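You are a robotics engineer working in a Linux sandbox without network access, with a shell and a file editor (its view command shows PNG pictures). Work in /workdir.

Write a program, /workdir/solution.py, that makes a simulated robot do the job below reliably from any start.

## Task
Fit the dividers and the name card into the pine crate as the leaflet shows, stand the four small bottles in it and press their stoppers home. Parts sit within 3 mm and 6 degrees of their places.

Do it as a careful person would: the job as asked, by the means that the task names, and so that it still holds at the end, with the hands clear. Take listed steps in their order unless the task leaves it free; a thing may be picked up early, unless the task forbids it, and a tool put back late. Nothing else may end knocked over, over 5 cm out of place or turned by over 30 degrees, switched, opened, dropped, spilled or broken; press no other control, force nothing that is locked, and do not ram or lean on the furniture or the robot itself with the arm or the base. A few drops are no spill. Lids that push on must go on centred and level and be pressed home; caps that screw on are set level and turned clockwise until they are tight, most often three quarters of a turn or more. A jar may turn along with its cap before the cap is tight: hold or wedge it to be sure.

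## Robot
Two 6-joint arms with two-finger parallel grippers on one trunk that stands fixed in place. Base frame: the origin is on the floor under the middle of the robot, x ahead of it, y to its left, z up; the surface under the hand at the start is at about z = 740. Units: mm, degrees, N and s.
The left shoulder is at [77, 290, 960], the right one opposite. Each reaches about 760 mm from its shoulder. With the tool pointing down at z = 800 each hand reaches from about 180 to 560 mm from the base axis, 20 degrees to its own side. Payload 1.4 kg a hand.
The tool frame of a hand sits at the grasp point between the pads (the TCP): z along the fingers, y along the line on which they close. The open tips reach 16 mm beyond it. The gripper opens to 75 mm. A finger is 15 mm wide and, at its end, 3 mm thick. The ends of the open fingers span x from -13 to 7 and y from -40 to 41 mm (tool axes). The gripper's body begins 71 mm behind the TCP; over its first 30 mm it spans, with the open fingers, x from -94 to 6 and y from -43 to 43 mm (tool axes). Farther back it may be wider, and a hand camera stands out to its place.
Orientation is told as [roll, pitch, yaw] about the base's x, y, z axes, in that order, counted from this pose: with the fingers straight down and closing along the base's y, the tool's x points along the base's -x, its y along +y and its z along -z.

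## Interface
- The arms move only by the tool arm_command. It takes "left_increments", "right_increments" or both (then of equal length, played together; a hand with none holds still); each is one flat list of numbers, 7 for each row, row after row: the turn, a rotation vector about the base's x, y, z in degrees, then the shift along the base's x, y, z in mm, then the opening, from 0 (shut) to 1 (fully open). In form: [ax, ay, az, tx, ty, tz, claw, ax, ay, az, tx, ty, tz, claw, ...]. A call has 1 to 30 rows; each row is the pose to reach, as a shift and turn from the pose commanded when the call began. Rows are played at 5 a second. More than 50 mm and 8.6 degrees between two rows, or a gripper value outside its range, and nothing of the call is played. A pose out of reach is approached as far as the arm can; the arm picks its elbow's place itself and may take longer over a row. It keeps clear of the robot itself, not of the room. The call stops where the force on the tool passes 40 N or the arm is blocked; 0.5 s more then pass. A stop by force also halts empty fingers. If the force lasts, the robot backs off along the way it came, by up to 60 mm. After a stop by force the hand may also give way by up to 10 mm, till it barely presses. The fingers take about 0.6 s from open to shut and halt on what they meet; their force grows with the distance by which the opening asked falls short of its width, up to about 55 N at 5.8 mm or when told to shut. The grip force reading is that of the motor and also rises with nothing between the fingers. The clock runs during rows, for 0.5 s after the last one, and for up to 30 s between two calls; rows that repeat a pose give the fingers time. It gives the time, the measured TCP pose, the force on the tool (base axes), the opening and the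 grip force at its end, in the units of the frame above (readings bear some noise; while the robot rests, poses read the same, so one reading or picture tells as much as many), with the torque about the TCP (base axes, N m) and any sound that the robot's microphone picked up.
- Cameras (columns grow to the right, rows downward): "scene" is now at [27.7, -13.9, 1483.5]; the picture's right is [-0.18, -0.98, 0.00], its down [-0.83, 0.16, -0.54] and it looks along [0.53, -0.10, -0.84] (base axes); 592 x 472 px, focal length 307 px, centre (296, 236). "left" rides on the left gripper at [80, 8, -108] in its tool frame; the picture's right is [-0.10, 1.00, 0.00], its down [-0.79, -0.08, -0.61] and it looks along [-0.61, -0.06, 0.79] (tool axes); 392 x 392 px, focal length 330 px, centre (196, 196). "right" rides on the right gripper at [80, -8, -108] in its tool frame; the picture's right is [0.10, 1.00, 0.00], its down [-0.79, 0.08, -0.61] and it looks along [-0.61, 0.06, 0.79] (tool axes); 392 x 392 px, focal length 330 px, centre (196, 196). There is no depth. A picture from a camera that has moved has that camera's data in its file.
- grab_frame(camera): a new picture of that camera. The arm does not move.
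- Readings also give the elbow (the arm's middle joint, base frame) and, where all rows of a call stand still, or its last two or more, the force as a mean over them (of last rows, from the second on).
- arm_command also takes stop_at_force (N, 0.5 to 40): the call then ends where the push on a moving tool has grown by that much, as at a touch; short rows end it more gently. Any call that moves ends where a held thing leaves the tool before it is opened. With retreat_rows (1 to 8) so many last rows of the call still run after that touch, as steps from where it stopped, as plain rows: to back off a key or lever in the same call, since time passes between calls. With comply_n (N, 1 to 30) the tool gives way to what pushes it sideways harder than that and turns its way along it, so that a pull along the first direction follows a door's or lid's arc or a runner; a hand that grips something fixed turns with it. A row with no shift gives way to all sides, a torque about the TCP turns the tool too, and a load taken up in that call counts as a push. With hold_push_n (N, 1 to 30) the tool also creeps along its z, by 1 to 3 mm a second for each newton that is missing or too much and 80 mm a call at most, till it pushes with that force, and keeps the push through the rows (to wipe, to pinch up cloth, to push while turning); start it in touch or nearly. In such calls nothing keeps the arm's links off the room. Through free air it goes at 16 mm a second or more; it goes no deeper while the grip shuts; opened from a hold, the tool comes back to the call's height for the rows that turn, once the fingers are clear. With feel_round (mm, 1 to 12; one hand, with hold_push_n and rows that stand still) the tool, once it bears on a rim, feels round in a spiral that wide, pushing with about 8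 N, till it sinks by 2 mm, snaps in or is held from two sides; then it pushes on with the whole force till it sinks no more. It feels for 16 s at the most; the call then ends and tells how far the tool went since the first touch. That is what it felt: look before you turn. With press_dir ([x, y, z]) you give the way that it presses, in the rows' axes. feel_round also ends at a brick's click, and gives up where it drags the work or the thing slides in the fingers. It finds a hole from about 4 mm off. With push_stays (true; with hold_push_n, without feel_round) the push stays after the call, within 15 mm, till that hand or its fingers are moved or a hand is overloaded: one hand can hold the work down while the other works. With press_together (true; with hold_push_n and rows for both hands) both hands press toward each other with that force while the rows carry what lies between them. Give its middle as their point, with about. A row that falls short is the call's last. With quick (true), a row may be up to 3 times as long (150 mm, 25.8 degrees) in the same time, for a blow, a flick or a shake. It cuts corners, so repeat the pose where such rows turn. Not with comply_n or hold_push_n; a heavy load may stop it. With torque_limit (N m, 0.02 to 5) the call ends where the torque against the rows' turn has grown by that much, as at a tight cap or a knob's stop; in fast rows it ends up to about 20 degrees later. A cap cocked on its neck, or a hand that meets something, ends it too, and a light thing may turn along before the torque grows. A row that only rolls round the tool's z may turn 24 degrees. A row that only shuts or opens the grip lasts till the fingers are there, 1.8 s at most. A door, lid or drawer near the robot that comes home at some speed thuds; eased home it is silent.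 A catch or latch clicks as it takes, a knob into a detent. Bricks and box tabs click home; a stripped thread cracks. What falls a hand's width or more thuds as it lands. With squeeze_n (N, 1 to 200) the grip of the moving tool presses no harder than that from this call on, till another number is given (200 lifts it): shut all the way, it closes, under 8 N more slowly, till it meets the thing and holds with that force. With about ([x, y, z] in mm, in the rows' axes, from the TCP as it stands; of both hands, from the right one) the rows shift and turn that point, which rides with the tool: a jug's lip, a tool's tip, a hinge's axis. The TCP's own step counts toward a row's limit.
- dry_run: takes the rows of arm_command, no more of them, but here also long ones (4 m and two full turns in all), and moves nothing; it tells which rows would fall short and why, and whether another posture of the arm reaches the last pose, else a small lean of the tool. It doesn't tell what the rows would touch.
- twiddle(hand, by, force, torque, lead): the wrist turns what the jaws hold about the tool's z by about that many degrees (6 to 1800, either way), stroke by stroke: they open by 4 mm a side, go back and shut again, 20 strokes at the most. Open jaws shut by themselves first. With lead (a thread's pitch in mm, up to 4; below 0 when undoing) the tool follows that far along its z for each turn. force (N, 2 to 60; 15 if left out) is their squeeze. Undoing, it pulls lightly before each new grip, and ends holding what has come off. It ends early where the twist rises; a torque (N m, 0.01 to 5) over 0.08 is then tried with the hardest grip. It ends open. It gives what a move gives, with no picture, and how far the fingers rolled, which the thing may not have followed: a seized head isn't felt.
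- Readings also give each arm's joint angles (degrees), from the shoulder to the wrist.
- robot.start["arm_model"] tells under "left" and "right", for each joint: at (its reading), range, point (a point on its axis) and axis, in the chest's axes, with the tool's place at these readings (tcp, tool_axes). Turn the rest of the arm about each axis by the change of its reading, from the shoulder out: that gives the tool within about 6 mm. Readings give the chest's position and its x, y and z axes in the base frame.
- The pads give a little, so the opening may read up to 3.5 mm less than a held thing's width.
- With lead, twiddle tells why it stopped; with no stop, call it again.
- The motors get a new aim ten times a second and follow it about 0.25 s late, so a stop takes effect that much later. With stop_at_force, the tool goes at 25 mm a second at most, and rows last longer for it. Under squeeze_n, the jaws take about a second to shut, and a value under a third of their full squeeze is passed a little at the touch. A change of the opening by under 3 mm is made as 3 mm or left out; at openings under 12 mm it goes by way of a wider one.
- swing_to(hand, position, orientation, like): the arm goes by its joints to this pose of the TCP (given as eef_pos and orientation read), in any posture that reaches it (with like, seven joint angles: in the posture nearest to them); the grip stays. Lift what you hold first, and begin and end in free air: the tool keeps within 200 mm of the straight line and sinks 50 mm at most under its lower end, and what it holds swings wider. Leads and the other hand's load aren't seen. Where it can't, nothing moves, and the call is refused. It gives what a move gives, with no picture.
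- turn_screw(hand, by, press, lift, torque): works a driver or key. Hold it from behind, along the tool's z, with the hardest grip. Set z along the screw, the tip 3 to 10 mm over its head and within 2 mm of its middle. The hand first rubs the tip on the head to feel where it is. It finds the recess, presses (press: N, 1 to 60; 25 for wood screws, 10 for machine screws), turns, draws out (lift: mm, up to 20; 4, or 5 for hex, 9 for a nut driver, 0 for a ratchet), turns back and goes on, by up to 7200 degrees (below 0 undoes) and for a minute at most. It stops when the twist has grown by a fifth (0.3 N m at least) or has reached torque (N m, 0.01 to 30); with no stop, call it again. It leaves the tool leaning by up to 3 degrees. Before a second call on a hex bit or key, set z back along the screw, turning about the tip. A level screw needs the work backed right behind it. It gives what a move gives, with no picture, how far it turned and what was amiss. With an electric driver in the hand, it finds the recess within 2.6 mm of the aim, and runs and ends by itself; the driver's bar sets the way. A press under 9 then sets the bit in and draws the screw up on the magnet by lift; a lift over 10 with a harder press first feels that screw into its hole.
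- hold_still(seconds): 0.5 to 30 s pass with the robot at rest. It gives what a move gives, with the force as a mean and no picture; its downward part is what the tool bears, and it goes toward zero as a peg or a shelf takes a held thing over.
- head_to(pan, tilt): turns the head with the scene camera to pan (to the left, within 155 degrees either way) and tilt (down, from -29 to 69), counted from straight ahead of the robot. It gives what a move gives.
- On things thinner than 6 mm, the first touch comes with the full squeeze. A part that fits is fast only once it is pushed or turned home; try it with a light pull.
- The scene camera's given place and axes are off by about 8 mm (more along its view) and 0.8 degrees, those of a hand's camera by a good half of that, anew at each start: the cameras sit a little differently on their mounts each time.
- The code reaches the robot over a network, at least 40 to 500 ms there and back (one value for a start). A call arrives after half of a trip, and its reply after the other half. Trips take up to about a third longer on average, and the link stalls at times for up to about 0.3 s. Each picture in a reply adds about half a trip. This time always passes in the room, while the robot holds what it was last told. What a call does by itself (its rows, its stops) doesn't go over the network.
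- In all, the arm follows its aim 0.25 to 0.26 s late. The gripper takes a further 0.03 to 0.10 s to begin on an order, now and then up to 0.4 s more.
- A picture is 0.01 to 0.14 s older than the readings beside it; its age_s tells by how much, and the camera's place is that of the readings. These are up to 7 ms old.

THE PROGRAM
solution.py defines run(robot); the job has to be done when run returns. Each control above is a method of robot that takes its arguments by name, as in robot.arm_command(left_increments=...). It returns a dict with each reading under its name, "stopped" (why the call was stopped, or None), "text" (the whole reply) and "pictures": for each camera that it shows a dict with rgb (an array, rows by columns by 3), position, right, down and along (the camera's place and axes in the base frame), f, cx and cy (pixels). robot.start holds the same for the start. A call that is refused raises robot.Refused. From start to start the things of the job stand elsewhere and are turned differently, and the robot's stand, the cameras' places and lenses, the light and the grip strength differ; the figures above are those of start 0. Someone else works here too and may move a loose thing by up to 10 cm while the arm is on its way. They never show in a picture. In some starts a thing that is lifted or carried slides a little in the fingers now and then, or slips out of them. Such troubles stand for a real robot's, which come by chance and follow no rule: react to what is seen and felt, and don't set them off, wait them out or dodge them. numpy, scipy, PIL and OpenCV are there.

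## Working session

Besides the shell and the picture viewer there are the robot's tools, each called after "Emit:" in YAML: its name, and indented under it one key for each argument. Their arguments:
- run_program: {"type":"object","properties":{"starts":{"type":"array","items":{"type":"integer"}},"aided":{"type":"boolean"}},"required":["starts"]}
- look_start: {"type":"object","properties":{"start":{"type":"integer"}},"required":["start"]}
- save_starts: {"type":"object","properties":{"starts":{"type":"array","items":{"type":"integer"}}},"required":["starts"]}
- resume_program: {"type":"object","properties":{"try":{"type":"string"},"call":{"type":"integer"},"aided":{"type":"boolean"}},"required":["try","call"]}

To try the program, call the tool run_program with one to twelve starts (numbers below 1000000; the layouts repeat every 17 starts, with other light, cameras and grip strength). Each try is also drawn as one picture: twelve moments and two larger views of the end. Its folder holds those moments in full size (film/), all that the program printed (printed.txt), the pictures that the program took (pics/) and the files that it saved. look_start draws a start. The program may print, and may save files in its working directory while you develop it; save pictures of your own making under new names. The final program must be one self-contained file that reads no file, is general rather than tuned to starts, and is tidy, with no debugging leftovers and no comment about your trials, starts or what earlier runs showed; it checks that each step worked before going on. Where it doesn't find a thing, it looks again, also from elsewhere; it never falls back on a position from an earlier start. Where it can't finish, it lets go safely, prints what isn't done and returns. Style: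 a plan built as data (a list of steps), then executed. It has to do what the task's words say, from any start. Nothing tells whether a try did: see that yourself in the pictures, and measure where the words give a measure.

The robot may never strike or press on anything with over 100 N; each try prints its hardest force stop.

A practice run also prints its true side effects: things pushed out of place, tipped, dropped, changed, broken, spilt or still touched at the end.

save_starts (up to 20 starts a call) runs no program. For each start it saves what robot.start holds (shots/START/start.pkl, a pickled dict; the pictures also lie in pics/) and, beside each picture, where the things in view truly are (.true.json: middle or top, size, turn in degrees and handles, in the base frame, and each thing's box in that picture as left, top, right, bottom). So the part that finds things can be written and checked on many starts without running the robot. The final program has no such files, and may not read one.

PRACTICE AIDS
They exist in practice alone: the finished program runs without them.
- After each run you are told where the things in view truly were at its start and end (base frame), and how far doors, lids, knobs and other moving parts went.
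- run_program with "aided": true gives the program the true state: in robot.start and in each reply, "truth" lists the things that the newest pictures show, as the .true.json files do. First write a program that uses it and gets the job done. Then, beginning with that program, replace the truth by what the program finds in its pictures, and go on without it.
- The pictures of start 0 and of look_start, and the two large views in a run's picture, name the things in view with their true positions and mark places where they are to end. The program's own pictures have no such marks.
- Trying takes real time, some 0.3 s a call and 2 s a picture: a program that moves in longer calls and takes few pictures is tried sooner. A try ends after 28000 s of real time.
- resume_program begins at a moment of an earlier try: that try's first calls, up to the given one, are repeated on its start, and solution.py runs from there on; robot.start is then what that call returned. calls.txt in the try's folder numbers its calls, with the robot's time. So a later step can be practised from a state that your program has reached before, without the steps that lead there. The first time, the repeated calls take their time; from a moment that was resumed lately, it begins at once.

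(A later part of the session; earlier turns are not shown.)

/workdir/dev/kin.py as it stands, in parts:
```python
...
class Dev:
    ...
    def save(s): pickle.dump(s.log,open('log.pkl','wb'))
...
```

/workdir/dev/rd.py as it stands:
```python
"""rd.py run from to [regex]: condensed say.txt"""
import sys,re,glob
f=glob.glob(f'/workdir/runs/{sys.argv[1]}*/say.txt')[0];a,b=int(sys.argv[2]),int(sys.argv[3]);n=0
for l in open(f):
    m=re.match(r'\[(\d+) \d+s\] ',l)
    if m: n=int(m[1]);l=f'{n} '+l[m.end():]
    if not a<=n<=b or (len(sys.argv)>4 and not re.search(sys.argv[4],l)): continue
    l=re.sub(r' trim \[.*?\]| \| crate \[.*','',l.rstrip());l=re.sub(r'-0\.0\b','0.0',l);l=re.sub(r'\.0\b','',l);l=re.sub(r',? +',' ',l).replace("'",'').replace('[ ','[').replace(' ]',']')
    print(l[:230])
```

Emit:
run_program:
  starts: [138,139,140,141,142,143,144,145,146,147,148,149]

```text
start 138: the program ran to its end; ended at 1372 s after 554 calls; force stops 0; side effects: none; picture: runs/025_start138/film.png
truly, at the start (base frame, mm): long divider middle [515.0, 370.0, 786.0], turned -90.0 degrees; short divider middle [605.0, 370.0, 786.0], turned -90.0 degrees; name card middle [435.0, 370.0, 775.0], turned -90.0 degrees; small rhubarb wine bottle middle [508.0, -92.0, 844.0], turned 90.0 degrees; small rhubarb wine bottle middle [391.0, -381.0, 765.0], turned 178.0 degrees; small rhubarb wine bottle middle [579.0, -184.0, 844.0], turned -111.0 degrees; small rhubarb wine bottle middle [600.0, -100.0, 844.0], turned -77.0 degrees; cork stopper middle [662.0, 16.0, 764.0], turned -36.0 degrees; cork stopper middle [482.0, -294.0, 755.0], turned -111.0 degrees; cork stopper middle [591.0, -24.0, 764.0], turned -87.0 degrees; cork stopper middle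 [533.0, -301.0, 755.0], turned -102.0 degrees; pine bottle crate middle [530.0, 140.0, 784.0], turned -90.0 degrees; green work board middle [535.0, 140.0, 752.0], turned -90.0 degrees
truly, at the end (base frame, mm): long divider middle [535.0, 140.0, 794.0], turned 90.0 degrees; short divider middle [535.0, 140.0, 794.0], turned 180.0 degrees; name card middle [465.0, 140.0, 820.0], turned -90.0 degrees; small rhubarb wine bottle middle [565.0, 175.0, 852.0], turned 120.0 degrees; small rhubarb wine bottle middle [505.0, 106.0, 852.0], turned -39.0 degrees; small rhubarb wine bottle middle [506.0, 174.0, 852.0], turned -72.0 degrees; small rhubarb wine bottle middle [564.0, 106.0, 852.0], turned -27.0 degrees; cork stopper middle [564.0, 106.0, 945.0], turned -56.0 degrees; cork stopper middle [505.0, 106.0, 945.0], turned -102.0 degrees; cork stopper middle [565.0, 175.0, 945.0], turned -84.0 degrees; cork stopper middle [506.0, 174.0, 945.0], turned -62.0 degrees
The crate is complete.
calls 555 sim 1372.0 real 1478 cpu 66

start 139: the program ran to its end; ended at 363 s after 144 calls; force stops 0; side effects: none; picture: runs/025_start139/film.png
truly, at the start (base frame, mm): long divider middle [415.0, 370.0, 786.0], turned -90.0 degrees; short divider middle [505.0, 370.0, 786.0], turned -90.0 degrees; name card middle [335.0, 370.0, 775.0], turned -90.0 degrees; small rhubarb wine bottle middle [342.0, -130.0, 844.0], turned -165.0 degrees; small rhubarb wine bottle middle [509.0, -178.0, 844.0], turned -161.0 degrees; small rhubarb wine bottle middle [305.0, -255.0, 844.0], turned -112.0 degrees; small rhubarb wine bottle middle [519.0, 2.0, 844.0], turned 131.0 degrees; cork stopper middle [319.0, 95.0, 764.0], turned -6.0 degrees; cork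 stopper middle [466.0, -278.0, 755.0], turned 41.0 degrees; cork stopper middle [373.0, 7.0, 764.0], turned -83.0 degrees; cork stopper middle [294.0, 44.0, 764.0], turned 109.0 degrees
truly, at the end (base frame, mm): long divider middle [438.0, 127.0, 825.0], turned 87.0 degrees; short divider middle [505.0, 370.0, 786.0], turned -90.0 degrees; name card middle [335.0, 370.0, 775.0], turned -90.0 degrees; small rhubarb wine bottle middle [342.0, -130.0, 844.0], turned -165.0 degrees; small rhubarb wine bottle middle [509.0, -178.0, 844.0], turned -161.0 degrees; small rhubarb wine bottle middle [305.0, -255.0, 844.0], turned -112.0 degrees; small rhubarb wine bottle middle [519.0, 2.0, 844.0], turned 131.0 degrees; cork stopper middle [319.0, 95.0, 764.0], turned -6.0 degrees; cork stopper middle [466.0, -278.0, 755.0], turned 41.0 degrees; cork stopper middle [373.0, 7.0, 764.0], turned -83.0 degrees; cork stopper middle [294.0, 44.0, 764.0], turned 109.0 degrees
ivider': the left arm was stopped: row 3 (row 3: the arm would meet the other arm; short by 4.0 mm and 0.0 degrees)
Trouble in 'fit the long divider': the left arm was stopped: row 1 (row 1: the arm would meet the other arm; short by 6.0 mm and 0.0 degrees)
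Trouble in 'fit the long divider': the left arm was stopped: row 1 (row 1: the arm would meet the other arm; short by 6.0 mm and 0.0 degrees)
Trouble in 'fit the long divider': the left arm was stopped: row 1 (row 1: the arm would meet the other arm; short by 5.0 mm and 0.0 degrees)
Trouble in 'fit the short divider': the left arm was stopped: row 1 (row 1: the arm would meet the other arm; short by 5.0 mm and 0.0 degrees)
Trouble in 'fit the short divider': the left arm was stopped: row 1 (row 1: the arm would meet the other arm; short by 6.0 mm and 0.0 degrees)
Trouble in 'fit the short divider': the left arm was stopped: row 1 (row 1: the arm would meet the other arm; short by 6.0 mm and 0.0 degrees)
Trouble in 'fit the short divider': the left arm was stopped: row 1 (row 1: the arm would meet the other arm; short by 6.0 mm and 0.0 degrees)
Trouble in 'fit the short divider': the left arm was stopped: row 1 (row 1: the arm would meet the other arm; short by 5.0 mm and 0.0 degrees)
Trouble in 'fit the short divider': the left arm was stopped: row 1 (row 1: the arm would meet the other arm; short by 5.0 mm and 0.0 degrees)
Trouble in 'fit the short divider': the left arm was stopped: row 1 (row 1: the arm would meet the other arm; short by 6.0 mm and 0.0 degrees)
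Trouble in 'fit the short divider': the left arm was stopped: row 1 (row 1: the arm would meet the other arm; short by 6.0 mm and 0.0 degrees)
Trouble in clearing the hands: the left arm was stopped: row 1 (row 1: the arm would meet the other arm; short by 5.0 mm and 0.0 degrees)
Not done: fit the long divider; fit the short divider; fit the name card; stand the back left bottle in the crate; stand the back right bottle in the crate; stand the front left bottle in the crate; stand the front right bottle in the crate; put in the stopper of the back left bottle; press home the stopper of the back left bottle; put in the stopper of the back right bottle; press home the stopper of the back right bottle; put in the stopper of the front left bottle; press home the stopper of the front left bottle; put in the stopper of the front right bottle; press home the stopper of the front right bottle; look over the bottles
calls 145 sim 363.3 real 388 cpu 28

start 140: the program ran to its end; ended at 933 s after 432 calls; force stops 0; side effects: none; picture: runs/025_start140/film.png
truly, at the start (base frame, mm): long divider middle [465.0, 370.0, 786.0], turned -90.0 degrees; short divider middle [555.0, 370.0, 786.0], turned -90.0 degrees; name card middle [385.0, 370.0, 775.0], turned -90.0 degrees; small rhubarb wine bottle middle [349.0, 81.0, 844.0], turned -81.0 degrees; small rhubarb wine bottle middle [370.0, -299.0, 835.0], turned 65.0 degrees; small rhubarb wine bottle middle [619.0, 65.0, 844.0], turned 79.0 degrees; small rhubarb wine bottle middle [515.0, -142.0, 844.0], turned -67.0 degrees; cork stopper middle [310.0, 7.0, 753.0], turned 144.0 degrees; cork stopper middle [592.0, -13.0, 764.0], turned -101.0 degrees; cork stopper middle [591.0, -177.0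, 764.0], turned -28.0 degrees; cork stopper middle [334.0, -132.0, 764.0], turned 63.0 degrees; pine bottle crate middle [480.0, 140.0, 784.0], turned -90.0 degrees; green work board middle [485.0, 140.0, 752.0], turned -90.0 degrees
truly, at the end (base frame, mm): long divider middle [485.0, 140.0, 794.0], turned 90.0 degrees; short divider middle [485.0, 140.0, 794.0], turned 180.0 degrees; name card middle [415.0, 139.0, 820.0], turned -90.0 degrees; small rhubarb wine bottle middle [516.0, 173.0, 852.0], turned -60.0 degrees; small rhubarb wine bottle middle [370.0, -299.0, 835.0], turned 65.0 degrees; small rhubarb wine bottle middle [516.0, 106.0, 852.0], turned 78.0 degrees; small rhubarb wine bottle middle [455.0, 176.0, 852.0], turned -36.0 degrees; cork stopper middle [310.0, 7.0, 753.0], turned 151.0 degrees; cork stopper middle [592.0, -13.0, 764.0], turned -101.0 degrees; cork stopper middle [591.0, -177.0, 764.0], turned -28.0 degrees; cork stopper middle [334.0, -132.0, 764.0], turned 63.0 degrees
Trouble in 'stand the front right bottle in the crate': the bottle is not where it was seen
Trouble in 'stand the front right bottle in the crate': the bottle is not where it was seen
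Trouble in 'stand the front right bottle in the crate': the bottle is not where it was seen
Trouble in 'stand the front right bottle in the crate': the bottle is not where it was seen
Trouble in 'stand the front right bottle in the crate': the bottle is not where it was seen
Trouble in 'stand the front right bottle in the crate': the bottle is not where it was seen
Trouble in 'stand the front right bottle in the crate': the bottle is not where it was seen
Trouble in 'stand the front right bottle in the crate': the bottle is not where it was seen
Not done: stand the front right bottle in the crate; put in the stopper of the back left bottle; press home the stopper of the back left bottle; put in the stopper of the back right bottle; press home the stopper of the back right bottle; put in the stopper of the front left bottle; press home the stopper of the front left bottle; put in the stopper of the front right bottle; press home the stopper of the front right bottle; look over the bottles
calls 433 sim 933.1 real 1116 cpu 72

start 141: the program ran to its end; ended at 1362 s after 587 calls; force stops 0; side effects: none; picture: runs/025_start141/film.png
truly, at the start (base frame, mm): long divider middle [415.0, 320.0, 786.0], turned -90.0 degrees; short divider middle [505.0, 320.0, 786.0], turned -90.0 degrees; name card middle [335.0, 320.0, 775.0], turned -90.0 degrees; small rhubarb wine bottle middle [298.0, -294.0, 844.0], turned -5.0 degrees; small rhubarb wine bottle middle [498.0, -345.0, 835.0], turned -175.0 degrees; small rhubarb wine bottle middle [562.0, 98.0, 844.0], turned 95.0 degrees; small rhubarb wine bottle middle [397.0, -79.0, 844.0], turned 17.0 degrees; cork stopper middle [436.0, -142.0, 764.0], turned 176.0 degrees; cork stopper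 middle [286.0, -184.0, 764.0], turned 87.0 degrees; cork stopper middle [300.0, -47.0, 764.0], turned 94.0 degrees; cork stopper middle [552.0, -227.0, 764.0], turned -49.0 degrees; pine bottle crate middle [430.0, 90.0, 784.0], turned -90.0 degrees; green work board middle [435.0, 90.0, 752.0], turned -90.0 degrees
truly, at the end (base frame, mm): long divider middle [436.0, 91.0, 794.0], turned 90.0 degrees; short divider middle [436.0, 91.0, 794.0], turned 0.0 degrees; name card middle [365.0, 91.0, 820.0], turned -90.0 degrees; small rhubarb wine bottle middle [407.0, 123.0, 852.0], turned 96.0 degrees; small rhubarb wine bottle middle [405.0, 56.0, 852.0], turned -149.0 degrees; small rhubarb wine bottle middle [465.0, 55.0, 852.0], turned 65.0 degrees; small rhubarb wine bottle middle [466.0, 124.0, 852.0], turned 40.0 degrees; cork stopper middle [465.0, 55.0, 945.0], turned -175.0 degrees; cork stopper middle [407.0, 123.0, 945.0], turned 138.0 degrees; cork stopper middle [466.0, 124.0, 945.0], turned 144.0 degrees; cork stopper middle [405.0, 56.0, 945.0], turned -9.0 degrees
The crate is complete.
calls 588 sim 1362.0 real 1460 cpu 68

start 142: the program ran to its end; ended at 1426 s after 601 calls; force stops 0; side effects: none; picture: runs/025_start142/film.png
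truly, at the start (base frame, mm): long divider middle [465.0, 420.0, 786.0], turned -90.0 degrees; short divider middle [555.0, 420.0, 786.0], turned -90.0 degrees; name card middle [385.0, 420.0, 775.0], turned -90.0 degrees; small rhubarb wine bottle middle [349.0, 179.0, 844.0], turned -143.0 degrees; small rhubarb wine bottle middle [347.0, -341.0, 765.0], turned 2.0 degrees; small rhubarb wine bottle middle [618.0, 172.0, 844.0], turned 17.0 degrees; small rhubarb wine bottle middle [580.0, -114.0, 844.0], turned 49.0 degrees; cork stopper middle [348.0, -21.0, 764.0], turned 171.0 degrees; cork stopper middle [366.0, -98.0, 764.0], turned 26.0 degrees; cork stopper middle [522.0, -278.0, 755.0], turned -136.0 degrees; cork stopper middle [336.0, 76.0, 764.0], turned 119.0 degrees; pine bottle crate middle [480.0, 190.0, 784.0], turned -90.0 degrees; green work board middle [485.0, 190.0, 752.0], turned -90.0 degrees
truly, at the end (base frame, mm): long divider middle [486.0, 190.0, 794.0], turned 90.0 degrees; short divider middle [485.0, 190.0, 794.0], turned -180.0 degrees; name card middle [415.0, 190.0, 820.0], turned -90.0 degrees; small rhubarb wine bottle middle [514.0, 224.0, 852.0], turned -133.0 degrees; small rhubarb wine bottle middle [456.0, 157.0, 852.0], turned 132.0 degrees; small rhubarb wine bottle middle [514.0, 156.0, 852.0], turned -64.0 degrees; small rhubarb wine bottle middle [454.0, 225.0, 852.0], turned 99.0 degrees; cork stopper middle [514.0, 156.0, 945.0], turned -160.0 degrees; cork stopper middle [454.0, 225.0, 945.0], turned 67.0 degrees; cork stopper middle [456.0, 157.0, 945.0], turned 164.0 degrees; cork stopper middle [514.0, 224.0, 945.0], turned 150.0 degrees
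Trouble in 'put in the stopper of the front right bottle': the stopper is not where it was seen
Trouble in 'put in the stopper of the front right bottle': the stopper is not where it was seen
The crate is complete.
calls 602 sim 1425.7 real 1524 cpu 154

start 143: the program ran to its end; ended at 1171 s after 542 calls; force stops 0; side effects: none; picture: runs/025_start143/film.png
truly, at the start (base frame, mm): long divider middle [465.0, 320.0, 786.0], turned -90.0 degrees; short divider middle [555.0, 320.0, 786.0], turned -90.0 degrees; name card middle [385.0, 320.0, 775.0], turned -90.0 degrees; small rhubarb wine bottle middle [531.0, -180.0, 844.0], turned -86.0 degrees; small rhubarb wine bottle middle [507.0, -298.0, 844.0], turned 49.0 degrees; small rhubarb wine bottle middle [342.0, -9.0, 844.0], turned 157.0 degrees; small rhubarb wine bottle middle [352.0, -258.0, 844.0], turned -30.0 degrees; cork stopper middle [575.0, -75.0, 764.0], turned 104.0 degrees; cork stopper middle [339.0, -137.0, 764.0], turned -103.0 degrees; cork stopper middle [436.0, -305.0, 764.0], turned 81.0 degrees; cork stopper middle [353.0, -80.0, 764.0], turned 45.0 degrees; pine bottle crate middle [480.0, 90.0, 784.0], turned -90.0 degrees; green work board middle [485.0, 90.0, 752.0], turned -90.0 degrees
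truly, at the end (base frame, mm): long divider middle [485.0, 90.0, 794.0], turned 90.0 degrees; short divider middle [485.0, 90.0, 794.0], turned 180.0 degrees; name card middle [415.0, 91.0, 820.0], turned -90.0 degrees; small rhubarb wine bottle middle [516.0, 56.0, 852.0], turned -45.0 degrees; small rhubarb wine bottle middle [455.0, 56.0, 852.0], turned 86.0 degrees; small rhubarb wine bottle middle [516.0, 125.0, 852.0], turned -163.0 degrees; small rhubarb wine bottle middle [456.0, 124.0, 852.0], turned 40.0 degrees; cork stopper middle [456.0, 124.0, 945.0], turned 133.0 degrees; cork stopper middle [516.0, 56.0, 945.0], turned -74.0 degrees; cork stopper middle [455.0, 56.0, 945.0], turned -157.0 degrees; cork stopper middle [516.0, 125.0, 945.0], turned 105.0 degrees
The crate is complete.
calls 543 sim 1171.4 real 1263 cpu 66

start 144: the program ran to its end; ended at 1119 s after 529 calls; force stops 0; side effects: none; picture: runs/025_start144/film.png
truly, at the start (base frame, mm): long divider middle [515.0, 370.0, 786.0], turned -90.0 degrees; short divider middle [605.0, 370.0, 786.0], turned -90.0 degrees; name card middle [435.0, 370.0, 775.0], turned -90.0 degrees; small rhubarb wine bottle middle [654.0, -51.0, 844.0], turned 171.0 degrees; small rhubarb wine bottle middle [589.0, -202.0, 844.0], turned -30.0 degrees; small rhubarb wine bottle middle [390.0, 157.0, 844.0], turned 42.0 degrees; small rhubarb wine bottle middle [384.0, -208.0, 844.0], turned 101.0 degrees; cork stopper middle [423.0, -100.0, 764.0], turned -61.0 degrees; cork stopper middle [403.0, -34.0, 764.0], turned -11.0 degrees; cork stopper middle [604.0, -135.0, 764.0], turned 113.0 degrees; cork stopper middle [522.0, -302.0, 755.0], turned -3.0 degrees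; pine bottle crate middle [530.0, 140.0, 784.0], turned -90.0 degrees; green work board middle [535.0, 140.0, 752.0], turned -90.0 degrees
truly, at the end (base frame, mm): long divider middle [535.0, 140.0, 794.0], turned -90.0 degrees; short divider middle [535.0, 140.0, 794.0], turned 180.0 degrees; name card middle [464.0, 141.0, 820.0], turned -90.0 degrees; small rhubarb wine bottle middle [565.0, 107.0, 852.0], turned -170.0 degrees; small rhubarb wine bottle middle [505.0, 107.0, 852.0], turned 1.0 degrees; small rhubarb wine bottle middle [566.0, 176.0, 852.0], turned 52.0 degrees; small rhubarb wine bottle middle [504.0, 174.0, 852.0], turned 152.0 degrees; cork stopper middle [565.0, 107.0, 945.0], turned -30.0 degrees; cork stopper middle [566.0, 176.0, 945.0], turned 17.0 degrees; cork stopper middle [504.0, 174.0, 945.0], turned 134.0 degrees; cork stopper middle [504.0, 107.0, 945.0], turned 34.0 degrees
The crate is complete.
calls 530 sim 1119.2 real 1196 cpu 62

start 145: the program ran to its end; ended at 1289 s after 584 calls; force stops 0; side effects: none; picture: runs/025_start145/film.png
truly, at the start (base frame, mm): long divider middle [415.0, 270.0, 786.0], turned -90.0 degrees; short divider middle [505.0, 270.0, 786.0], turned -90.0 degrees; name card middle [335.0, 270.0, 775.0], turned -90.0 degrees; small rhubarb wine bottle middle [291.0, -310.0, 844.0], turned -89.0 degrees; small rhubarb wine bottle middle [278.0, 27.0, 844.0], turned -29.0 degrees; small rhubarb wine bottle middle [490.0, -482.0, 765.0], turned 179.0 degrees; small rhubarb wine bottle middle [491.0, -285.0, 844.0], turned 111.0 degrees; cork stopper middle [533.0, -14.0, 764.0], turned -117.0 degrees; cork stopper middle [322.0, -132.0, 764.0], turned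 18.0 degrees; cork stopper middle [482.0, -103.0, 764.0], turned -72.0 degrees; cork stopper middle [271.0, -379.0, 755.0], turned 113.0 degrees; pine bottle crate middle [430.0, 40.0, 784.0], turned -90.0 degrees; green work board middle [435.0, 40.0, 752.0], turned -90.0 degrees
truly, at the end (base frame, mm): long divider middle [435.0, 40.0, 794.0], turned -90.0 degrees; short divider middle [435.0, 41.0, 794.0], turned 0.0 degrees; name card middle [364.0, 40.0, 820.0], turned -90.0 degrees; small rhubarb wine bottle middle [464.0, 5.0, 852.0], turned -21.0 degrees; small rhubarb wine bottle middle [466.0, 74.0, 852.0], turned 21.0 degrees; small rhubarb wine bottle middle [406.0, 6.0, 852.0], turned -40.0 degrees; small rhubarb wine bottle middle [405.0, 74.0, 852.0], turned 160.0 degrees; cork stopper middle [405.0, 74.0, 945.0], turned -157.0 degrees; cork stopper middle [466.0, 74.0, 945.0], turned 48.0 degrees; cork stopper middle [464.0, 5.0, 945.0], turned -53.0 degrees; cork stopper middle [406.0, 6.0, 945.0], turned -96.0 degrees
Trouble in 'stand the front right bottle in the crate': the bottle is not where it was seen
Trouble in 'stand the front right bottle in the crate': the bottle is not where it was seen
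The crate is complete.
calls 585 sim 1289.4 real 1414 cpu 86

start 146: the program ran to its end; ended at 1372 s after 631 calls; force stops 0; side effects: none; picture: runs/025_start146/film.png
truly, at the start (base frame, mm): long divider middle [415.0, 320.0, 786.0], turned -90.0 degrees; short divider middle [505.0, 320.0, 786.0], turned -90.0 degrees; name card middle [335.0, 320.0, 775.0], turned -90.0 degrees; small rhubarb wine bottle middle [537.0, -137.0, 844.0], turned 4.0 degrees; small rhubarb wine bottle middle [316.0, -155.0, 844.0], turned 18.0 degrees; small rhubarb wine bottle middle [281.0, 11.0, 844.0], turned -7.0 degrees; small rhubarb wine bottle middle [399.0, -441.0, 765.0], turned 4.0 degrees; cork stopper middle [461.0, -47.0, 764.0], turned -143.0 degrees; cork stopper middle [518.0, -235.0, 764.0], turned -15.0 degrees; cork stopper middle [455.0, -174.0, 764.0], turned -101.0 degrees; cork stopper middle [546.0, -78.0, 764.0], turned -87.0 degrees; pine bottle crate middle [430.0, 90.0, 784.0], turned -90.0 degrees; green work board middle [435.0, 90.0, 752.0], turned -90.0 degrees
truly, at the end (base frame, mm): long divider middle [436.0, 90.0, 794.0], turned 90.0 degrees; short divider middle [436.0, 91.0, 794.0], turned 180.0 degrees; name card middle [365.0, 91.0, 820.0], turned -91.0 degrees; small rhubarb wine bottle middle [405.0, 124.0, 852.0], turned 14.0 degrees; small rhubarb wine bottle middle [465.0, 57.0, 852.0], turned 29.0 degrees; small rhubarb wine bottle middle [466.0, 124.0, 852.0], turned 63.0 degrees; small rhubarb wine bottle middle [406.0, 55.0, 852.0], turned 77.0 degrees; cork stopper middle [466.0, 124.0, 945.0], turned -173.0 degrees; cork stopper middle [406.0, 55.0, 945.0], turned 22.0 degrees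; cork stopper middle [405.0, 124.0, 945.0], turned -60.0 degrees; cork stopper middle [465.0, 57.0, 945.0], turned -58.0 degrees
The crate is complete.
calls 632 sim 1371.5 real 1547 cpu 76

start 147: the program ran to its end; ended at 1329 s after 563 calls; force stops 0; side effects: none; picture: runs/025_start147/film.png
truly, at the start (base frame, mm): long divider middle [415.0, 420.0, 786.0], turned -90.0 degrees; short divider middle [505.0, 420.0, 786.0], turned -90.0 degrees; name card middle [335.0, 420.0, 775.0], turned -90.0 degrees; small rhubarb wine bottle middle [326.0, 64.0, 844.0], turned 36.0 degrees; small rhubarb wine bottle middle [482.0, 41.0, 844.0], turned 140.0 degrees; small rhubarb wine bottle middle [527.0, -146.0, 844.0], turned 34.0 degrees; small rhubarb wine bottle middle [379.0, -51.0, 844.0], turned 174.0 degrees; cork stopper middle [277.0, -85.0, 764.0], turned -71.0 degrees; cork stopper middle [309.0, -194.0, 764.0], turned -47.0 degrees; cork stopper middle [315.0, 181.0, 764.0], turned 85.0 degrees; cork stopper middle [457.0, -241.0, 755.0], turned 163.0 degrees; pine bottle crate middle [430.0, 190.0, 784.0], turned -90.0 degrees; green work board middle [435.0, 190.0, 752.0], turned -90.0 degrees
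truly, at the end (base frame, mm): long divider middle [436.0, 190.0, 794.0], turned 90.0 degrees; short divider middle [435.0, 191.0, 794.0], turned -180.0 degrees; name card middle [365.0, 190.0, 820.0], turned -90.0 degrees; small rhubarb wine bottle middle [467.0, 226.0, 852.0], turned 76.0 degrees; small rhubarb wine bottle middle [467.0, 156.0, 852.0], turned 120.0 degrees; small rhubarb wine bottle middle [405.0, 156.0, 852.0], turned 93.0 degrees; small rhubarb wine bottle middle [405.0, 226.0, 852.0], turned -147.0 degrees; cork stopper middle [467.0, 156.0, 945.0], turned 9.0 degrees; cork stopper middle [405.0, 226.0, 945.0], turned 73.0 degrees; cork stopper middle [467.0, 226.0, 945.0], turned 124.0 degrees; cork stopper middle [405.0, 156.0, 945.0], turned -177.0 degrees
Trouble in 'put in the stopper of the front right bottle': the stopper is not where it was seen
The crate is complete.
calls 564 sim 1329.0 real 1431 cpu 91

start 148: the program ran to its end; ended at 1060 s after 496 calls; force stops 0; side effects: none; picture: runs/025_start148/film.png
truly, at the start (base frame, mm): long divider middle [465.0, 370.0, 786.0], turned -90.0 degrees; short divider middle [555.0, 370.0, 786.0], turned -90.0 degrees; name card middle [385.0, 370.0, 775.0], turned -90.0 degrees; small rhubarb wine bottle middle [479.0, -74.0, 844.0], turned -177.0 degrees; small rhubarb wine bottle middle [542.0, -207.0, 844.0], turned -50.0 degrees; small rhubarb wine bottle middle [573.0, 11.0, 844.0], turned -69.0 degrees; small rhubarb wine bottle middle [602.0, 96.0, 844.0], turned -171.0 degrees; cork stopper middle [358.0, -117.0, 764.0], turned 140.0 degrees; cork stopper middle [518.0, -300.0, 755.0], turned -176.0 degrees; cork stopper middle [357.0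, 107.0, 764.0], turned -115.0 degrees; cork stopper middle [413.0, -294.0, 755.0], turned 126.0 degrees; pine bottle crate middle [480.0, 140.0, 784.0], turned -90.0 degrees; green work board middle [485.0, 140.0, 752.0], turned -90.0 degrees
truly, at the end (base frame, mm): long divider middle [486.0, 140.0, 794.0], turned 90.0 degrees; short divider middle [485.0, 141.0, 794.0], turned 180.0 degrees; name card middle [415.0, 141.0, 820.0], turned -90.0 degrees; small rhubarb wine bottle middle [514.0, 106.0, 852.0], turned 164.0 degrees; small rhubarb wine bottle middle [455.0, 107.0, 852.0], turned -19.0 degrees; small rhubarb wine bottle middle [456.0, 175.0, 852.0], turned -68.0 degrees; small rhubarb wine bottle middle [515.0, 175.0, 852.0], turned -161.0 degrees; cork stopper middle [514.0, 106.0, 945.0], turned 170.0 degrees; cork stopper middle [455.0, 107.0, 945.0], turned -154.0 degrees; cork stopper middle [515.0, 175.0, 945.0], turned -131.0 degrees; cork stopper middle [456.0, 175.0, 945.0], turned 129.0 degrees
The crate is complete.
calls 497 sim 1060.0 real 1138 cpu 62

start 149: the program ran to its end; ended at 1009 s after 494 calls; force stops 0; side effects: none; picture: runs/025_start149/film.png
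truly, at the start (base frame, mm): long divider middle [465.0, 270.0, 786.0], turned -90.0 degrees; short divider middle [555.0, 270.0, 786.0], turned -90.0 degrees; name card middle [385.0, 270.0, 775.0], turned -90.0 degrees; small rhubarb wine bottle middle [349.0, 56.0, 844.0], turned -77.0 degrees; small rhubarb wine bottle middle [620.0, -92.0, 844.0], turned 150.0 degrees; small rhubarb wine bottle middle [524.0, -196.0, 844.0], turned 89.0 degrees; small rhubarb wine bottle middle [600.0, -266.0, 844.0], turned 127.0 degrees; cork stopper middle [400.0, -399.0, 755.0], turned -81.0 degrees; cork stopper middle [380.0, -89.0, 764.0], turned 174.0 degrees; cork stopper middle [341.0, -177.0, 764.0], turned -64.0 degrees; cork stopper middle [332.0, -277.0, 764.0], turned -45.0 degrees
truly, at the end (base frame, mm): long divider middle [486.0, 40.0, 794.0], turned -90.0 degrees; short divider middle [485.0, 40.0, 794.0], turned 0.0 degrees; name card middle [415.0, 40.0, 820.0], turned -89.0 degrees; small rhubarb wine bottle middle [516.0, 75.0, 852.0], turned -87.0 degrees; small rhubarb wine bottle middle [457.0, 74.0, 852.0], turned 170.0 degrees; small rhubarb wine bottle middle [516.0, 7.0, 852.0], turned 114.0 degrees; small rhubarb wine bottle middle [455.0, 6.0, 852.0], turned 161.0 degrees; cork stopper middle [455.0, 6.0, 945.0], turned 8.0 degrees; cork stopper middle [516.0, 75.0, 945.0], turned -168.0 degrees; cork stopper middle [516.0, 7.0, 945.0], turned -35.0 degrees; cork stopper middle [457.0, 74.0, 945.0], turned -19.0 degrees
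The crate is complete.
calls 495 sim 1009.4 real 1122 cpu 58
```

```bash
cd /workdir && python3 dev/rd.py 025_start139 36 110 | cut -c1-240; echo; python3 dev/rd.py 025_start140 325 365 | cut -c1-260
```

```text
36 gauge [long divider] n [[54]] sup [0.84] x [[-0.5 2.1 0.2 -0.2 0 0]]
37 survey None [(array([520. -3. 749.]) 0 0.93) (array([509. -183. 748.]) 0 0.93) (array([340. -133. 749.]) 0 0.9) (array([302. -258. 749.]) 0 0.89)]
38 look right 4 1 [-12. -272. 68.]
43 askew 130 123 [0.5 -3.4 -0.3 -1.3 -0. 0.9]
43 gauge [long divider crate] n [[57 91] [152 187]] sup [0.88 0.94] x [[0 0 0.1 -0.2 0.5 0.7] [0 0 0.1 0.7 -1 0.2] [0.4 -1.8 -0.3 -2.7 -0.2 -0.3]]
47 gauge [long divider crate] calm n [[59 81] [158 187]] sup [0.86 0.94] x [[0 0 -0.1 -0.3 -0.6 -0.3] [0 0 0 -0.1 0.1 0] [0 -0.1 0 0.3 0 -0.7]]
47 aim [[0.3 0.4 -0.2] [0.7 0.4 -0.3]] lag [-0.16 0.06 -0.79]
48 pass lag [0.24 -1.08 3.06] (0 0)
49 land lag [5.41 -0.23 13.92]
49 release lag [5.41 -0.23 13.92]
54 askew 43 70 [-5.5 1.4 0.3 0.9 -2.8 2.8]
54 gauge [long divider crate] n [[68 49] [154 182]] sup [0.6 0.93] x [[0.1 0 -0.1 -0.4 -0.6 -0.6] [0 0 0 -0.5 0.1 0.1] [-5.5 1.4 0.3 0.9 -2.8 2.8]]
54 ===== fit the long divider
54 look left 225 0.93 [-168. -65. 178.]
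56 look right 42 1 [-139. -297. 274.]
59 askew 28 29 [6.1 0.2 -0.2 1.9 2.3 -1.2]
59 gauge [long divider crate] n [[38 50] [116 174]] sup [0.32 0.81] x [[-0.1 0.1 0.2 0.3 -0.6 -0.1] [0.1 0 0.1 -0.7 0.4 0.4] [0.1 -0.5 -0.3 1.5 -0.6 -0.1]]
59 plan long divider [444. 136. 810.] 6 left tilt 0 [-0. -31. 69.] lean 6 score 39 direct
62 gauge [long divider] n [[73]] sup [0.85] x [[0 0.7 -0.5 -0.5 -1.5 0.7]]
64 gauge [long divider] n [[70 64]] sup [0.68] x [[0 0 0 -0.7 -0.2 0] [-0.1 0.4 -0.1 -1.1 0 1]]
66 closed 4.7 lag [-0.21 0.27 0.14] off [-0.19 -0. 0.14 -0.26 0.37 0.16]
68 lifted 4.7 [-0.73 0.68 -2.12]
70 gauge [long divider] n [[22]] sup [0.4] x [[0.3 0.2 -0.1 -0.1 0.5 0.7]]
71 survey None [(array([302. -258. 749.]) 0 0.94) (array([339. -133. 750.]) 0 0.9)]
72 look right 2 0.93 [-17. -294. 114.]
75 askew 46 58 [0.2 -9.3 0.1 0.2 0.4 -0.3]
75 gauge [long divider crate] n [[17 79] [156 181]] sup [0.6 0.95] x [[-0.1 0 0.1 -0.2 0.9 0.5] [-0.1 0.1 0.3 -1 1.5 0.5] [0.2 -9.3 0.1 0.2 0.4 -0.3]]
78 gauge [long divider crate] calm n [[21 76] [146 181]] sup [0.57 0.95] x [[-0.1 0 0 0.5 -1.2 -0.1] [0 0 0 0 0.1 -0.1] [0 -0.2 -0.2 -0.1 0 0.1]]
78 aim [[0 1.5 -1.2] [-0.3 1.5 -0.9]] lag [-0.55 0.08 -1.07]
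83 gauge [long divider crate] calm n [[21 80] [146 183]] sup [0.59 0.95] x [[0 0 -0.1 -0.2 -0.4 -0.2] [0 0 0 0.3 0 0.2] [0 0 0.1 0.1 0 0]]
83 aim [[0.1 0 0.9] [0.3 0 0.9]] lag [0.1 0.33 0.98]
84 pass lag [0.05 0.3 0.03] (0 0)
85 land lag [0.14 4.77 18.27]
85 release lag [0.14 4.77 18.27]
90 askew 68 70 [-4. 0.1 -0.8 0.1 1.4 0.3]
90 gauge [long divider crate] n [[80 25] [138 185]] sup [0.64 0.94] x [[0 0.1 0.1 -0.1 1 -0.6] [0.1 0 0 -0.1 0.1 -0.3] [-0.1 0 -0.8 0 0.2 -0.6]]
90 ===== fit the long divider
90 look left 256 1 [-187. 1. 125.]
92 look right 2 1 [-6. -293. 93.]
95 askew 47 41 [-4.8 0.2 1.1 0.2 -3.4 0.8]
95 gauge [long divider crate] n [[57 41] [92 184]] sup [0.48 0.84] x [[-0.1 -0.1 0.1 1.8 -1.5 -1.1] [0.2 0.1 0 0.3 -0.5 -0.9] [-0.5 1 1 -1 0.5 -5.5]]
95 plan long divider [437. 141. 805.] 1 left tilt 0 [-0. -31. 69.] lean 1 score 39 direct
98 gauge [long divider] n [[87]] sup [0.77] x [[-0.2 -1.2 -1.1 1.4 2.6 -0.4]]
100 gauge [long divider] n [[82 80]] sup [0.65] x [[0 0 0 -0.8 0.4 0] [-0.2 -0.1 -0.3 -1 0 -0.6]]
102 closed 4.6 lag [-0.59 -0.6 -0.72] off [-0.23 0.11 0.01 0.75 0.84 -0.66]
104 lifted 4.5 [0.17 0.65 -0.49]
106 gauge [long divider] n [[17]] sup [0.31] x [[0 -0.8 0.4 -0.7 -0.1 0.4]]
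107 survey None [(array([301. -258. 749.]) 0 0.95) (array([340. -133. 749.]) 0 0.86)]
108 look right 1 1 [-97. -263. 172.]

325 look left 315 0.71 [-210. -90. 159.]
330 gauge [bottle bottle crate] n [[119 0 0] [114 0 0] [101 0 0]] sup [0.8 0.8 0.95] x [[-0.1 0.2 0.1 0.2 0.8 -0.6] [0 0 0 0 0 0] [0 0 0 0 0 0] [0 0 0 0.2 3.4 0.1] [0.1 0 0 0 -0.2 -0.1]]
330 ===== stand the front left bottle in the crate
330 plan bottle [511. -135. 844.] 0 left tilt 55 [-2. 0. 179.] lean 0 score 38 direct
333 gauge [bottle] n [[103]] sup [0.86] x [[0.1 0.7 0 -3.4 -2.1 -0.1]]
335 gauge [bottle] n [[95 93]] sup [0.83] x [[0 -0.1 0.1 1.6 1 0.4] [-0.2 0 0 0.4 2.3 1]]
338 closed 26.6 lag [-0. -0.05 -0.23] off [-0.1 -0.11 0.02 -0.37 0.25 0.11]
339 lifted 26.6 [-1.47 -0.95 -2.57]
340 gauge [bottle] n [[57]] sup [0.71] x [[0.1 -0.1 -0.1 0.4 0 -0.7]]
341 survey None [(array([366. -292. 740.]) 0 0.92)]
343 look right 135 0.86 [-71. -263. 171.]
347 gauge [bottle crate] n [[56 90 0] [0 85 0]] sup [0.76 1.] x [[-0.1 0 0 -0.5 -1 -1.2] [-0.1 -0.3 -0.4 4.1 -1.8 -2.2] [0 0 0 0 0 0] [0 -0.5 0 0.3 0.1 -0.5]]
354 gauge [bottle crate] calm n [[53 98 0] [0 86 0]] sup [0.77 1.] x [[0 0 0 -0.1 -0.2 0] [0 0 0 -0.4 0.4 -0.2] [0 0 0 0 0 0] [0 0 -0.1 -0.1 0 0.1]]
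354 aim [[-0.7 -0.4 -0.2]] lag [-0.61 0.29 -0.19]
355 pass lag [1.24 -0.12 0.63] (0 0)
356 pass lag [0.12 -0.62 0.41] (0 0)
357 pass lag [0.95 -0.03 0.52] (0 0)
361 gauge [bottle crate] calm n [[67 68 0] [4 84 0]] sup [0.72 0.95] x [[0 0 0 -0.3 0.1 0.4] [0 0 0 0.2 0.1 -0.1] [0 0 0 0 0 0] [0 0.1 -0.1 0.1 -0.1 -0.2]]
361 aim [[-0.8 -1 1.5]] lag [-0.26 -0.59 1.05]
365 gauge [bottle crate] calm n [[60 62 0] [3 86 0]] sup [0.65 0.94] x [[0 0 0 0 0.2 0.1] [0 0 0 0 0 0] [0 0 0 0 0 0] [0 -0.2 0 0 0 -0.1]]
365 aim [[0.8 0.2 0.1]] lag [0.32 -0.22 -0.06]
```

```bash
cd /workdir && cat src/f_rig.py
```

```text
# ---------------------------------------------------------------------- moving, looking

FRICTION = np.array([0.28, 0.5, 0.5, 0.42, 0.42, 0.35])  # degrees by which each joint may trail its command
FADING = np.array([2.1, -1.85, 1.6, -1.35, 1.1, -0.9, 0.7, -0.5, 0.3, 0])
PARKED = np.array([55.0, 0, -10, 80, 0, 0])
BOTTLE_WEIGHT, BOTTLE_BALANCE = 3.55, (0, 0, 70)
FULL_SQUEEZE, LIGHT_SQUEEZE = 200, 12


class Rig:
    """The robot's motions and pictures."""

    def __init__(self, robot):
        self.robot = robot
        self.arms = [Arm(side, robot.start) for side in ("left", "right")]
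        self.room = Room(self.arms)
        self.head_error = np.eye(4)
        self.heard = ""

    def command(self, control, **arguments):
        try:
            reply = getattr(self.robot, control)(**arguments)
        except self.robot.Refused as refusal:
            raise Trouble(f"{control} was refused: {refusal}")
        if "left_eef_pos" in reply:
            for arm in self.arms:
                arm.read(reply)
        self.heard += str(reply.get("heard") or "")
        return reply

    def play(self, arm, angles, **options):
        """Command the arm through these postures, one a row."""
        rows, last = [], arm.aim
        for pose in joint_frames(arm.base, np.clip(np.atleast_2d(angles), *(LIMITS + [[0.1], [-0.1]])))[6]:
            step = difference(pose, last)
            rows += list(between(last, pose, int(max(norm(step[:3]) / 8, norm(step[3:]) / 45)) + 1))
            last = pose
        for chunk in np.array_split(np.array(rows), (len(rows) - 1) // 30 + 1):
            increments = np.c_[difference(chunk, arm.aim), np.full(len(chunk), arm.claw)]
            reply = self.command("arm_command", **{arm.side + "_increments": increments.ravel().tolist()}, **options)
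            arm.aim = chunk[-1]
            hindrance = reply["stopped"] or next((reply[key] for key in reply if "out of reach" in key), None)
            if hindrance:
                arm.aim, arm.goal, arm.astray = joint_frames(arm.base, self.lead(arm, arm.angles))[6], arm.angles, True
                raise Trouble(f"the {arm.side} arm was stopped: {hindrance}")

    def lead(self, arm, angles):
        """The command at which the arm, with its load, comes to rest at these angles."""
        return angles - arm.weight * yielding(arm, angles, apply(arm.grip, [BOTTLE_BALANCE])[0]) if arm.weight else angles

    def follow(self, arm, path, pitch=34.0):
        rows = []
        for a, b in zip(path, path[1:]):
            rows += [*along_path(a, b, pitch), b]
        self.play(arm, self.lead(arm, np.array(rows + [path[-1]])))
        arm.goal, arm.trim = path[-1], np.zeros(3)

    def travel(self, arm, goal, *onward):
        """Take the arm to a posture by a free way. The other arm makes room if it must, also for the onward postures."""
        if joint_room(goal) < 0:
            raise Trouble(f"out of the {arm.side} arm's reach")
        other, postures = self.room.other(arm), np.array([goal, *onward])
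        crowded = self.room.spacing(arm, *arm.balls(postures[joint_room(postures) >= 0], arm.opening)).min() < 15
        path = None if crowded and not self.parked(other) else self.room.route(arm, goal)
        if path is None and not self.parked(other):
            self.park(other)
            path = self.room.route(arm, goal)
        if path is None:
            raise Trouble(f"no free way for the {arm.side} arm")
        self.follow(arm, path)

    def parked(self, arm):
        return sweep(arm.angles, PARKED * (arm.sign, 1, 1, 1, 1, 1)) < 40

    def park(self, arm):
        if not self.parked(arm):
            path = self.room.route(arm, PARKED * (arm.sign, 1, 1, 1, 1, 1))
            if path is None:
                raise Trouble(f"no free way out for the {arm.side} arm")
            self.follow(arm, path)
        if arm.astray and not arm.held:
            self.glide(arm, [arm.tool()], calm=1)
            arm.aim, arm.goal, arm.astray = arm.reading, arm.angles, False

    def glide(self, arm, tools, pitch=8.0, shake=0.0, calm=0.0, pivot=(0, 0, 0)):
        """Move the tool along straight lines through these poses, pitch mm a row.

        A dither frees the joints from their friction: shake is its strength on the way, and calm
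        that with which it begins to fade at the end. It leaves the pivot (tool frame) nearly still.
        """
        last, rows = arm.tool(arm.goal), []
        for tool in tools:
            step = difference(tool, last)
            rows += list(between(last, tool, int(max(norm(step[3:]), 4 * norm(step[:3])) / pitch) + 1))
            last = tool
        angles, goal = arm.solve(shift(*arm.trim) @ rows), arm.solve(last)
        if joint_room(np.r_[angles, [goal]]).min() < -1:
            raise Trouble(f"out of the {arm.side} arm's reach")
        fading = FADING[abs(FADING) <= 2.1 * calm]
        dither = np.r_[-1.6 * shake * (-1.0) ** np.arange(len(angles))[::-1] * np.sign(fading[0] + 1e-9), fading]
        angles = np.r_[angles, [angles[-1]] * len(fading)]
        self.play(arm, self.lead(arm, angles) + np.outer(dither, quiet_dither(arm, angles[-1], pivot)))
        arm.goal = goal

    def settle(self, arm, tool, pivot=(0, 0, 0), within=0.9, shake=0.0):
        """Bring the tool to this pose in free air, trimming the command until the pivot rests there."""
        for _ in range(4):
            self.glide(arm, [tool], pitch=5, shake=shake, calm=1, pivot=pivot)
            lag = self.lag(arm, pivot)
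            arm.trim = np.clip(arm.trim - 0.5 * lag, -5, 5)
            if norm(lag * (1, 1, 0.3)) < within:
                return

    def lag(self, arm, point=(0, 0, 0)):
        """How far a point of the hand is from where it was sent."""
        return (apply(arm.tool(), [point]) - apply(arm.tool(arm.goal), [point]))[0]

    def set_fingers(self, arm, opening, rows=4, squeeze=FULL_SQUEEZE):
        if (arm.claw, arm.squeeze) != (opening / WIDEST, squeeze):
            arm.claw, arm.squeeze = opening / WIDEST, squeeze
            self.play(arm, [joint_angles(arm.base, arm.aim)] * rows, squeeze_n=squeeze)

    def view(self, arm):
        """A new picture from a hand's camera."""
        picture = self.command("grab_frame", camera=arm.side)["pictures"][arm.side]
        other = self.room.other(arm)
        view = View(picture, arm.tool() @ arm.mount, other.balls(other.angles, other.opening), arm)
        view.mask_fingers()
        return view

    def overview(self):
        """A new picture from the head's camera."""
        picture = self.command("grab_frame", camera="scene")["pictures"]["scene"]
        centres, radii = map(np.concatenate, zip(*(arm.balls(arm.angles, arm.opening) for arm in self.arms)))
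        return View(picture, camera_pose(picture) @ self.head_error, (centres, radii + 8))


def yielding(arm, angles, point):
    """Degrees by which the joints give way to one newton that pulls down on a point of the hand."""
    return weight_torques(joint_frames(arm.base, angles), [(6, point, 1.0)]) / STIFFNESS


def quiet_dither(arm, angles, pivot):
    """The pattern of joint steps, each as large as its friction, that moves the pivot least."""
    patterns = np.array(list(itertools.product((1,), *[(1, -1)] * 5))) * FRICTION
    points = apply(joint_frames(arm.base, np.r_[[angles], angles + patterns])[6], [pivot])[:, 0]
    return patterns[np.argmin(norm(points[1:] - points[0]))]
```

```bash
cd /workdir && python3 dev/rd.py 025_start139 0 37 | cut -c1-200;python3 dev/rd.py 025_start139 108 122 | cut -c1-200; python3 dev/rd.py 025_start140 375 440 | cut -c1-230 | head -40; python3 -c "
from PIL import Image
ims=[Image.open(f'runs/025_start139/dbg/{n:03d}.jpg') for n in (47,54,59)]
w=max(i.size[0] for i in ims);h=max(i.size[1] for i in ims)
o=Image.new('RGB',(w,3*h))
for k,i in enumerate(ims): o.paste(i,(0,k*h))
o.thumbnail((1100,1650)); o.save('v/a.png')
"
```

```text
0 ===== map the table and calibrate the hands
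5 survey None [(array([519. -3. 749.]) 0 0.95) (array([508. -183. 748.]) 0 0.92) (array([340. -133. 749.]) 0 0.91) (array([302. -258. 749.]) 0 0.91)]
5 survey None [(array([373. 3. 749.]) 0 1) (array([295. 41. 749.]) 0 1) (array([320. 92. 749.]) 0 1) (array([462. -282. 740.]) 0 0.99)]
14 cal left [0.99 1. 0.98 0.98]
24 cal right [0.97 0.99 0.99 0.96]
26 ===== fit the long divider
26 plan long divider [420. 366. 786.] 0 left tilt 0 [-0. -31. 69.] lean 0 score 39 direct
29 gauge [long divider] n [[65]] sup [0.97] x [[-0.1 -0.5 0 -0.5 0 0.7]]
31 gauge [long divider] n [[65 61]] sup [0.88] x [[0 0 0 -1 0 0] [-0.2 0.1 0 -1.3 -0.5 0.5]]
33 closed 4.7 lag [-0.2 -0.09 0.4] off [0.04 -0.05 -0.03 -0.16 -0.23 0.37]
34 lifted 4.6 [-1.49 -0.38 -0.99]
36 gauge [long divider] n [[54]] sup [0.84] x [[-0.5 2.1 0.2 -0.2 0 0]]
37 survey None [(array([520. -3. 749.]) 0 0.93) (array([509. -183. 748.]) 0 0.93) (array([340. -133. 749.]) 0 0.9) (array([302. -258. 749.]) 0 0.89)]
108 look right 1 1 [-97. -263. 172.]
111 askew 23 22 [0.2 -12.7 -0.5 -0.8 -0.3 14.]
111 gauge [long divider crate] n [[15 49] [161 145]] sup [0.36 0.93] x [[0 0.2 0.2 -0.5 0.7 0.5] [-0.1 0 0.2 0.2 -0.3 0.1] [0.1 0.1 0.6 0.4 0.1 -0.6]]
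111 find in hand 84 [-0.06 -26.96 -0.21 -25.48 0.21 -27.67]
111 askew 97 59 [0.4 -1.9 0.3 -1.3 0.3 3.4]
111 gauge [long divider crate] n [[27 83] [161 143]] sup [0.88 0.95] x [[0 0 0.3 -0.8 0.7 0.4] [0 0.1 0.2 0.2 -0.3 0.1] [0 0.1 0.1 -1.8 -0.1 -0.1]]
112 RETRY the left arm was stopped: row 14 (row 14: the arm would meet the other arm; short by 3 mm and 3 degrees)
113 TROUBLE the left arm was stopped: row 2 (row 2: the arm would meet the other arm; short by 3 mm and 1 degrees)
113 ===== fit the long divider
114 down lag [1.29 -0.48 0.7]
115 down lag [-0.16 0.67 -0.79]
116 down lag [-0.31 1.19 -1.47]
117 down lag [0.16 0.65 -0.86]
118 down lag [1.44 -0.35 -0.96]
119 down lag [-0.22 0.79 -1.65]
120 down lag [0.03 0.14 -0.69]
121 down lag [-0.05 0.28 -1.47]
122 down lag [1.02 -0.3 -0.38]
375 gauge [bottle bottle bottle crate] n [[126 104 0] [43 46 0] [79 55 0] [98 87 0]] sup [0.77 0.8 0.72 0.95] x [[0.1 -0.3 -0.1 -0.5 -1.3 0.2] [0 -0.1 0 -0.4 0.1 -0.1] [0 0 0 0 0 0] [0 0 0 0.8 1.9 0] [0 0 0 -0.1 -0.5 0] [0 0 0 -0.
375 adjust [-1.04 -2.8 0.03] left tilt 25
378 gauge [bottle] n [[114]] sup [0.77] x [[-0.1 -0.2 0 0 0.2 1.5]]
380 gauge [bottle] n [[111 122]] sup [0.77] x [[0 0 0 0.2 0.9 -0.4] [-0.1 -0.1 0 0.6 0.7 -0.4]]
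382 closed 26.6 lag [-0.2 -0.68 -1.03] off [-0.01 -0.23 0.01 -1.06 0.76 -0.65]
383 lifted 26.6 [-1.02 0.13 -0.76]
384 gauge [bottle] n [[94]] sup [0.81] x [[-0.2 -0.1 0.1 0.2 -0.2 0.3]]
388 hover [0.86 0.12 -0.74]
389 land lag [0.39 0.12 1.26]
390 release lag [-0.25 0.44 0.9]
393 look left 212 0.86 [53. 194. 238.]
398 gauge [bottle bottle bottle crate] n [[124 103 0] [17 44 0] [89 56 0] [121 86 0]] sup [0.75 0.73 0.68 0.97] x [[0.1 -0.3 -0.1 -0.5 -1.3 0.1] [0.1 -0.1 0 -0.2 -0.1 -0.2] [0 0 0 0 0 0] [0 0.1 0 -1.1 0 -0.1] [0 0 0 -0.4 -0.8 0] [
398 ===== stand the front right bottle in the crate
398 plan bottle [367. -292. 834.] 0 right tilt 45 [-2. 0. 180.] lean 0 score 36 direct
401 gauge [bottle] n [[31]] sup [0.25] x [[-0.1 0.1 0 -0.5 -0.9 0.9]]
402 TROUBLE the bottle is not where it was seen
402 ===== stand the front right bottle in the crate
405 survey None [(array([367. -289. 740.]) 0 0.93)]
405 survey None [(array([329. -125. 749.]) 0 1) (array([586. -169. 749.]) 0 0.98) (array([586. -5. 749.]) 0 0.98) (array([291. 14. 740.]) 0 0.89) (array([343. -255. 749.]) 0 0.75)]
405 plan bottle [367. -290. 835.] 0 right tilt 45 [-2. 0. 180.] lean 0 score 36 direct
407 gauge [bottle] n [[28]] sup [0.22] x [[0 0 0 -4.4 4.2 -1.8]]
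408 TROUBLE the bottle is not where it was seen
408 ===== stand the front right bottle in the crate
409 survey None [(array([367. -292. 739.]) 0 0.91)]
409 survey None [(array([329. -125. 749.]) 0 1) (array([587. -169. 749.]) 0 0.98) (array([587. -5. 749.]) 0 0.97) (array([291. 14. 740.]) 0 0.87) (array([346. -256. 749.]) 0 0.7)]
409 plan bottle [366. -292. 834.] 0 right tilt 45 [-2. 0. 180.] lean 0 score 36 direct
411 gauge [bottle] n [[22]] sup [0.17] x [[0 -0.2 0 -5.2 2.3 -0.7]]
412 TROUBLE the bottle is not where it was seen
412 ===== stand the front right bottle in the crate
413 survey None [(array([367. -293. 739.]) 0 0.91)]
413 survey None [(array([329. -125. 749.]) 0 1) (array([586. -5. 749.]) 0 0.98) (array([587. -169. 749.]) 0 0.97) (array([291. 12. 740.]) 0 0.86) (array([343. -256. 749.]) 0 0.69)]
413 plan bottle [367. -292. 834.] 0 right tilt 45 [-2. 0. 180.] lean 0 score 36 direct
415 gauge [bottle] n [[26]] sup [0.22] x [[0.2 -0.2 0 2.4 -12.6 -3.5]]
416 TROUBLE the bottle is not where it was seen
416 ===== stand the front right bottle in the crate
417 survey None [(array([366. -293. 740.]) 0 0.9)]
417 survey None [(array([329. -125. 749.]) 0 1) (array([587. -169. 749.]) 0 0.98) (array([586. -5. 749.]) 0 0.98) (array([291. 14. 740.]) 0 0.86) (array([351. -261. 740.]) 0 0.68)]
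417 plan bottle [366. -293. 835.] 0 right tilt 45 [-2. 0. 180.] lean 0 score 36 direct
419 gauge [bottle] n [[32]] sup [0.25] x [[-0.1 -0.2 0 -4.6 2.3 -0.8]]
420 TROUBLE the bottle is not where it was seen
```

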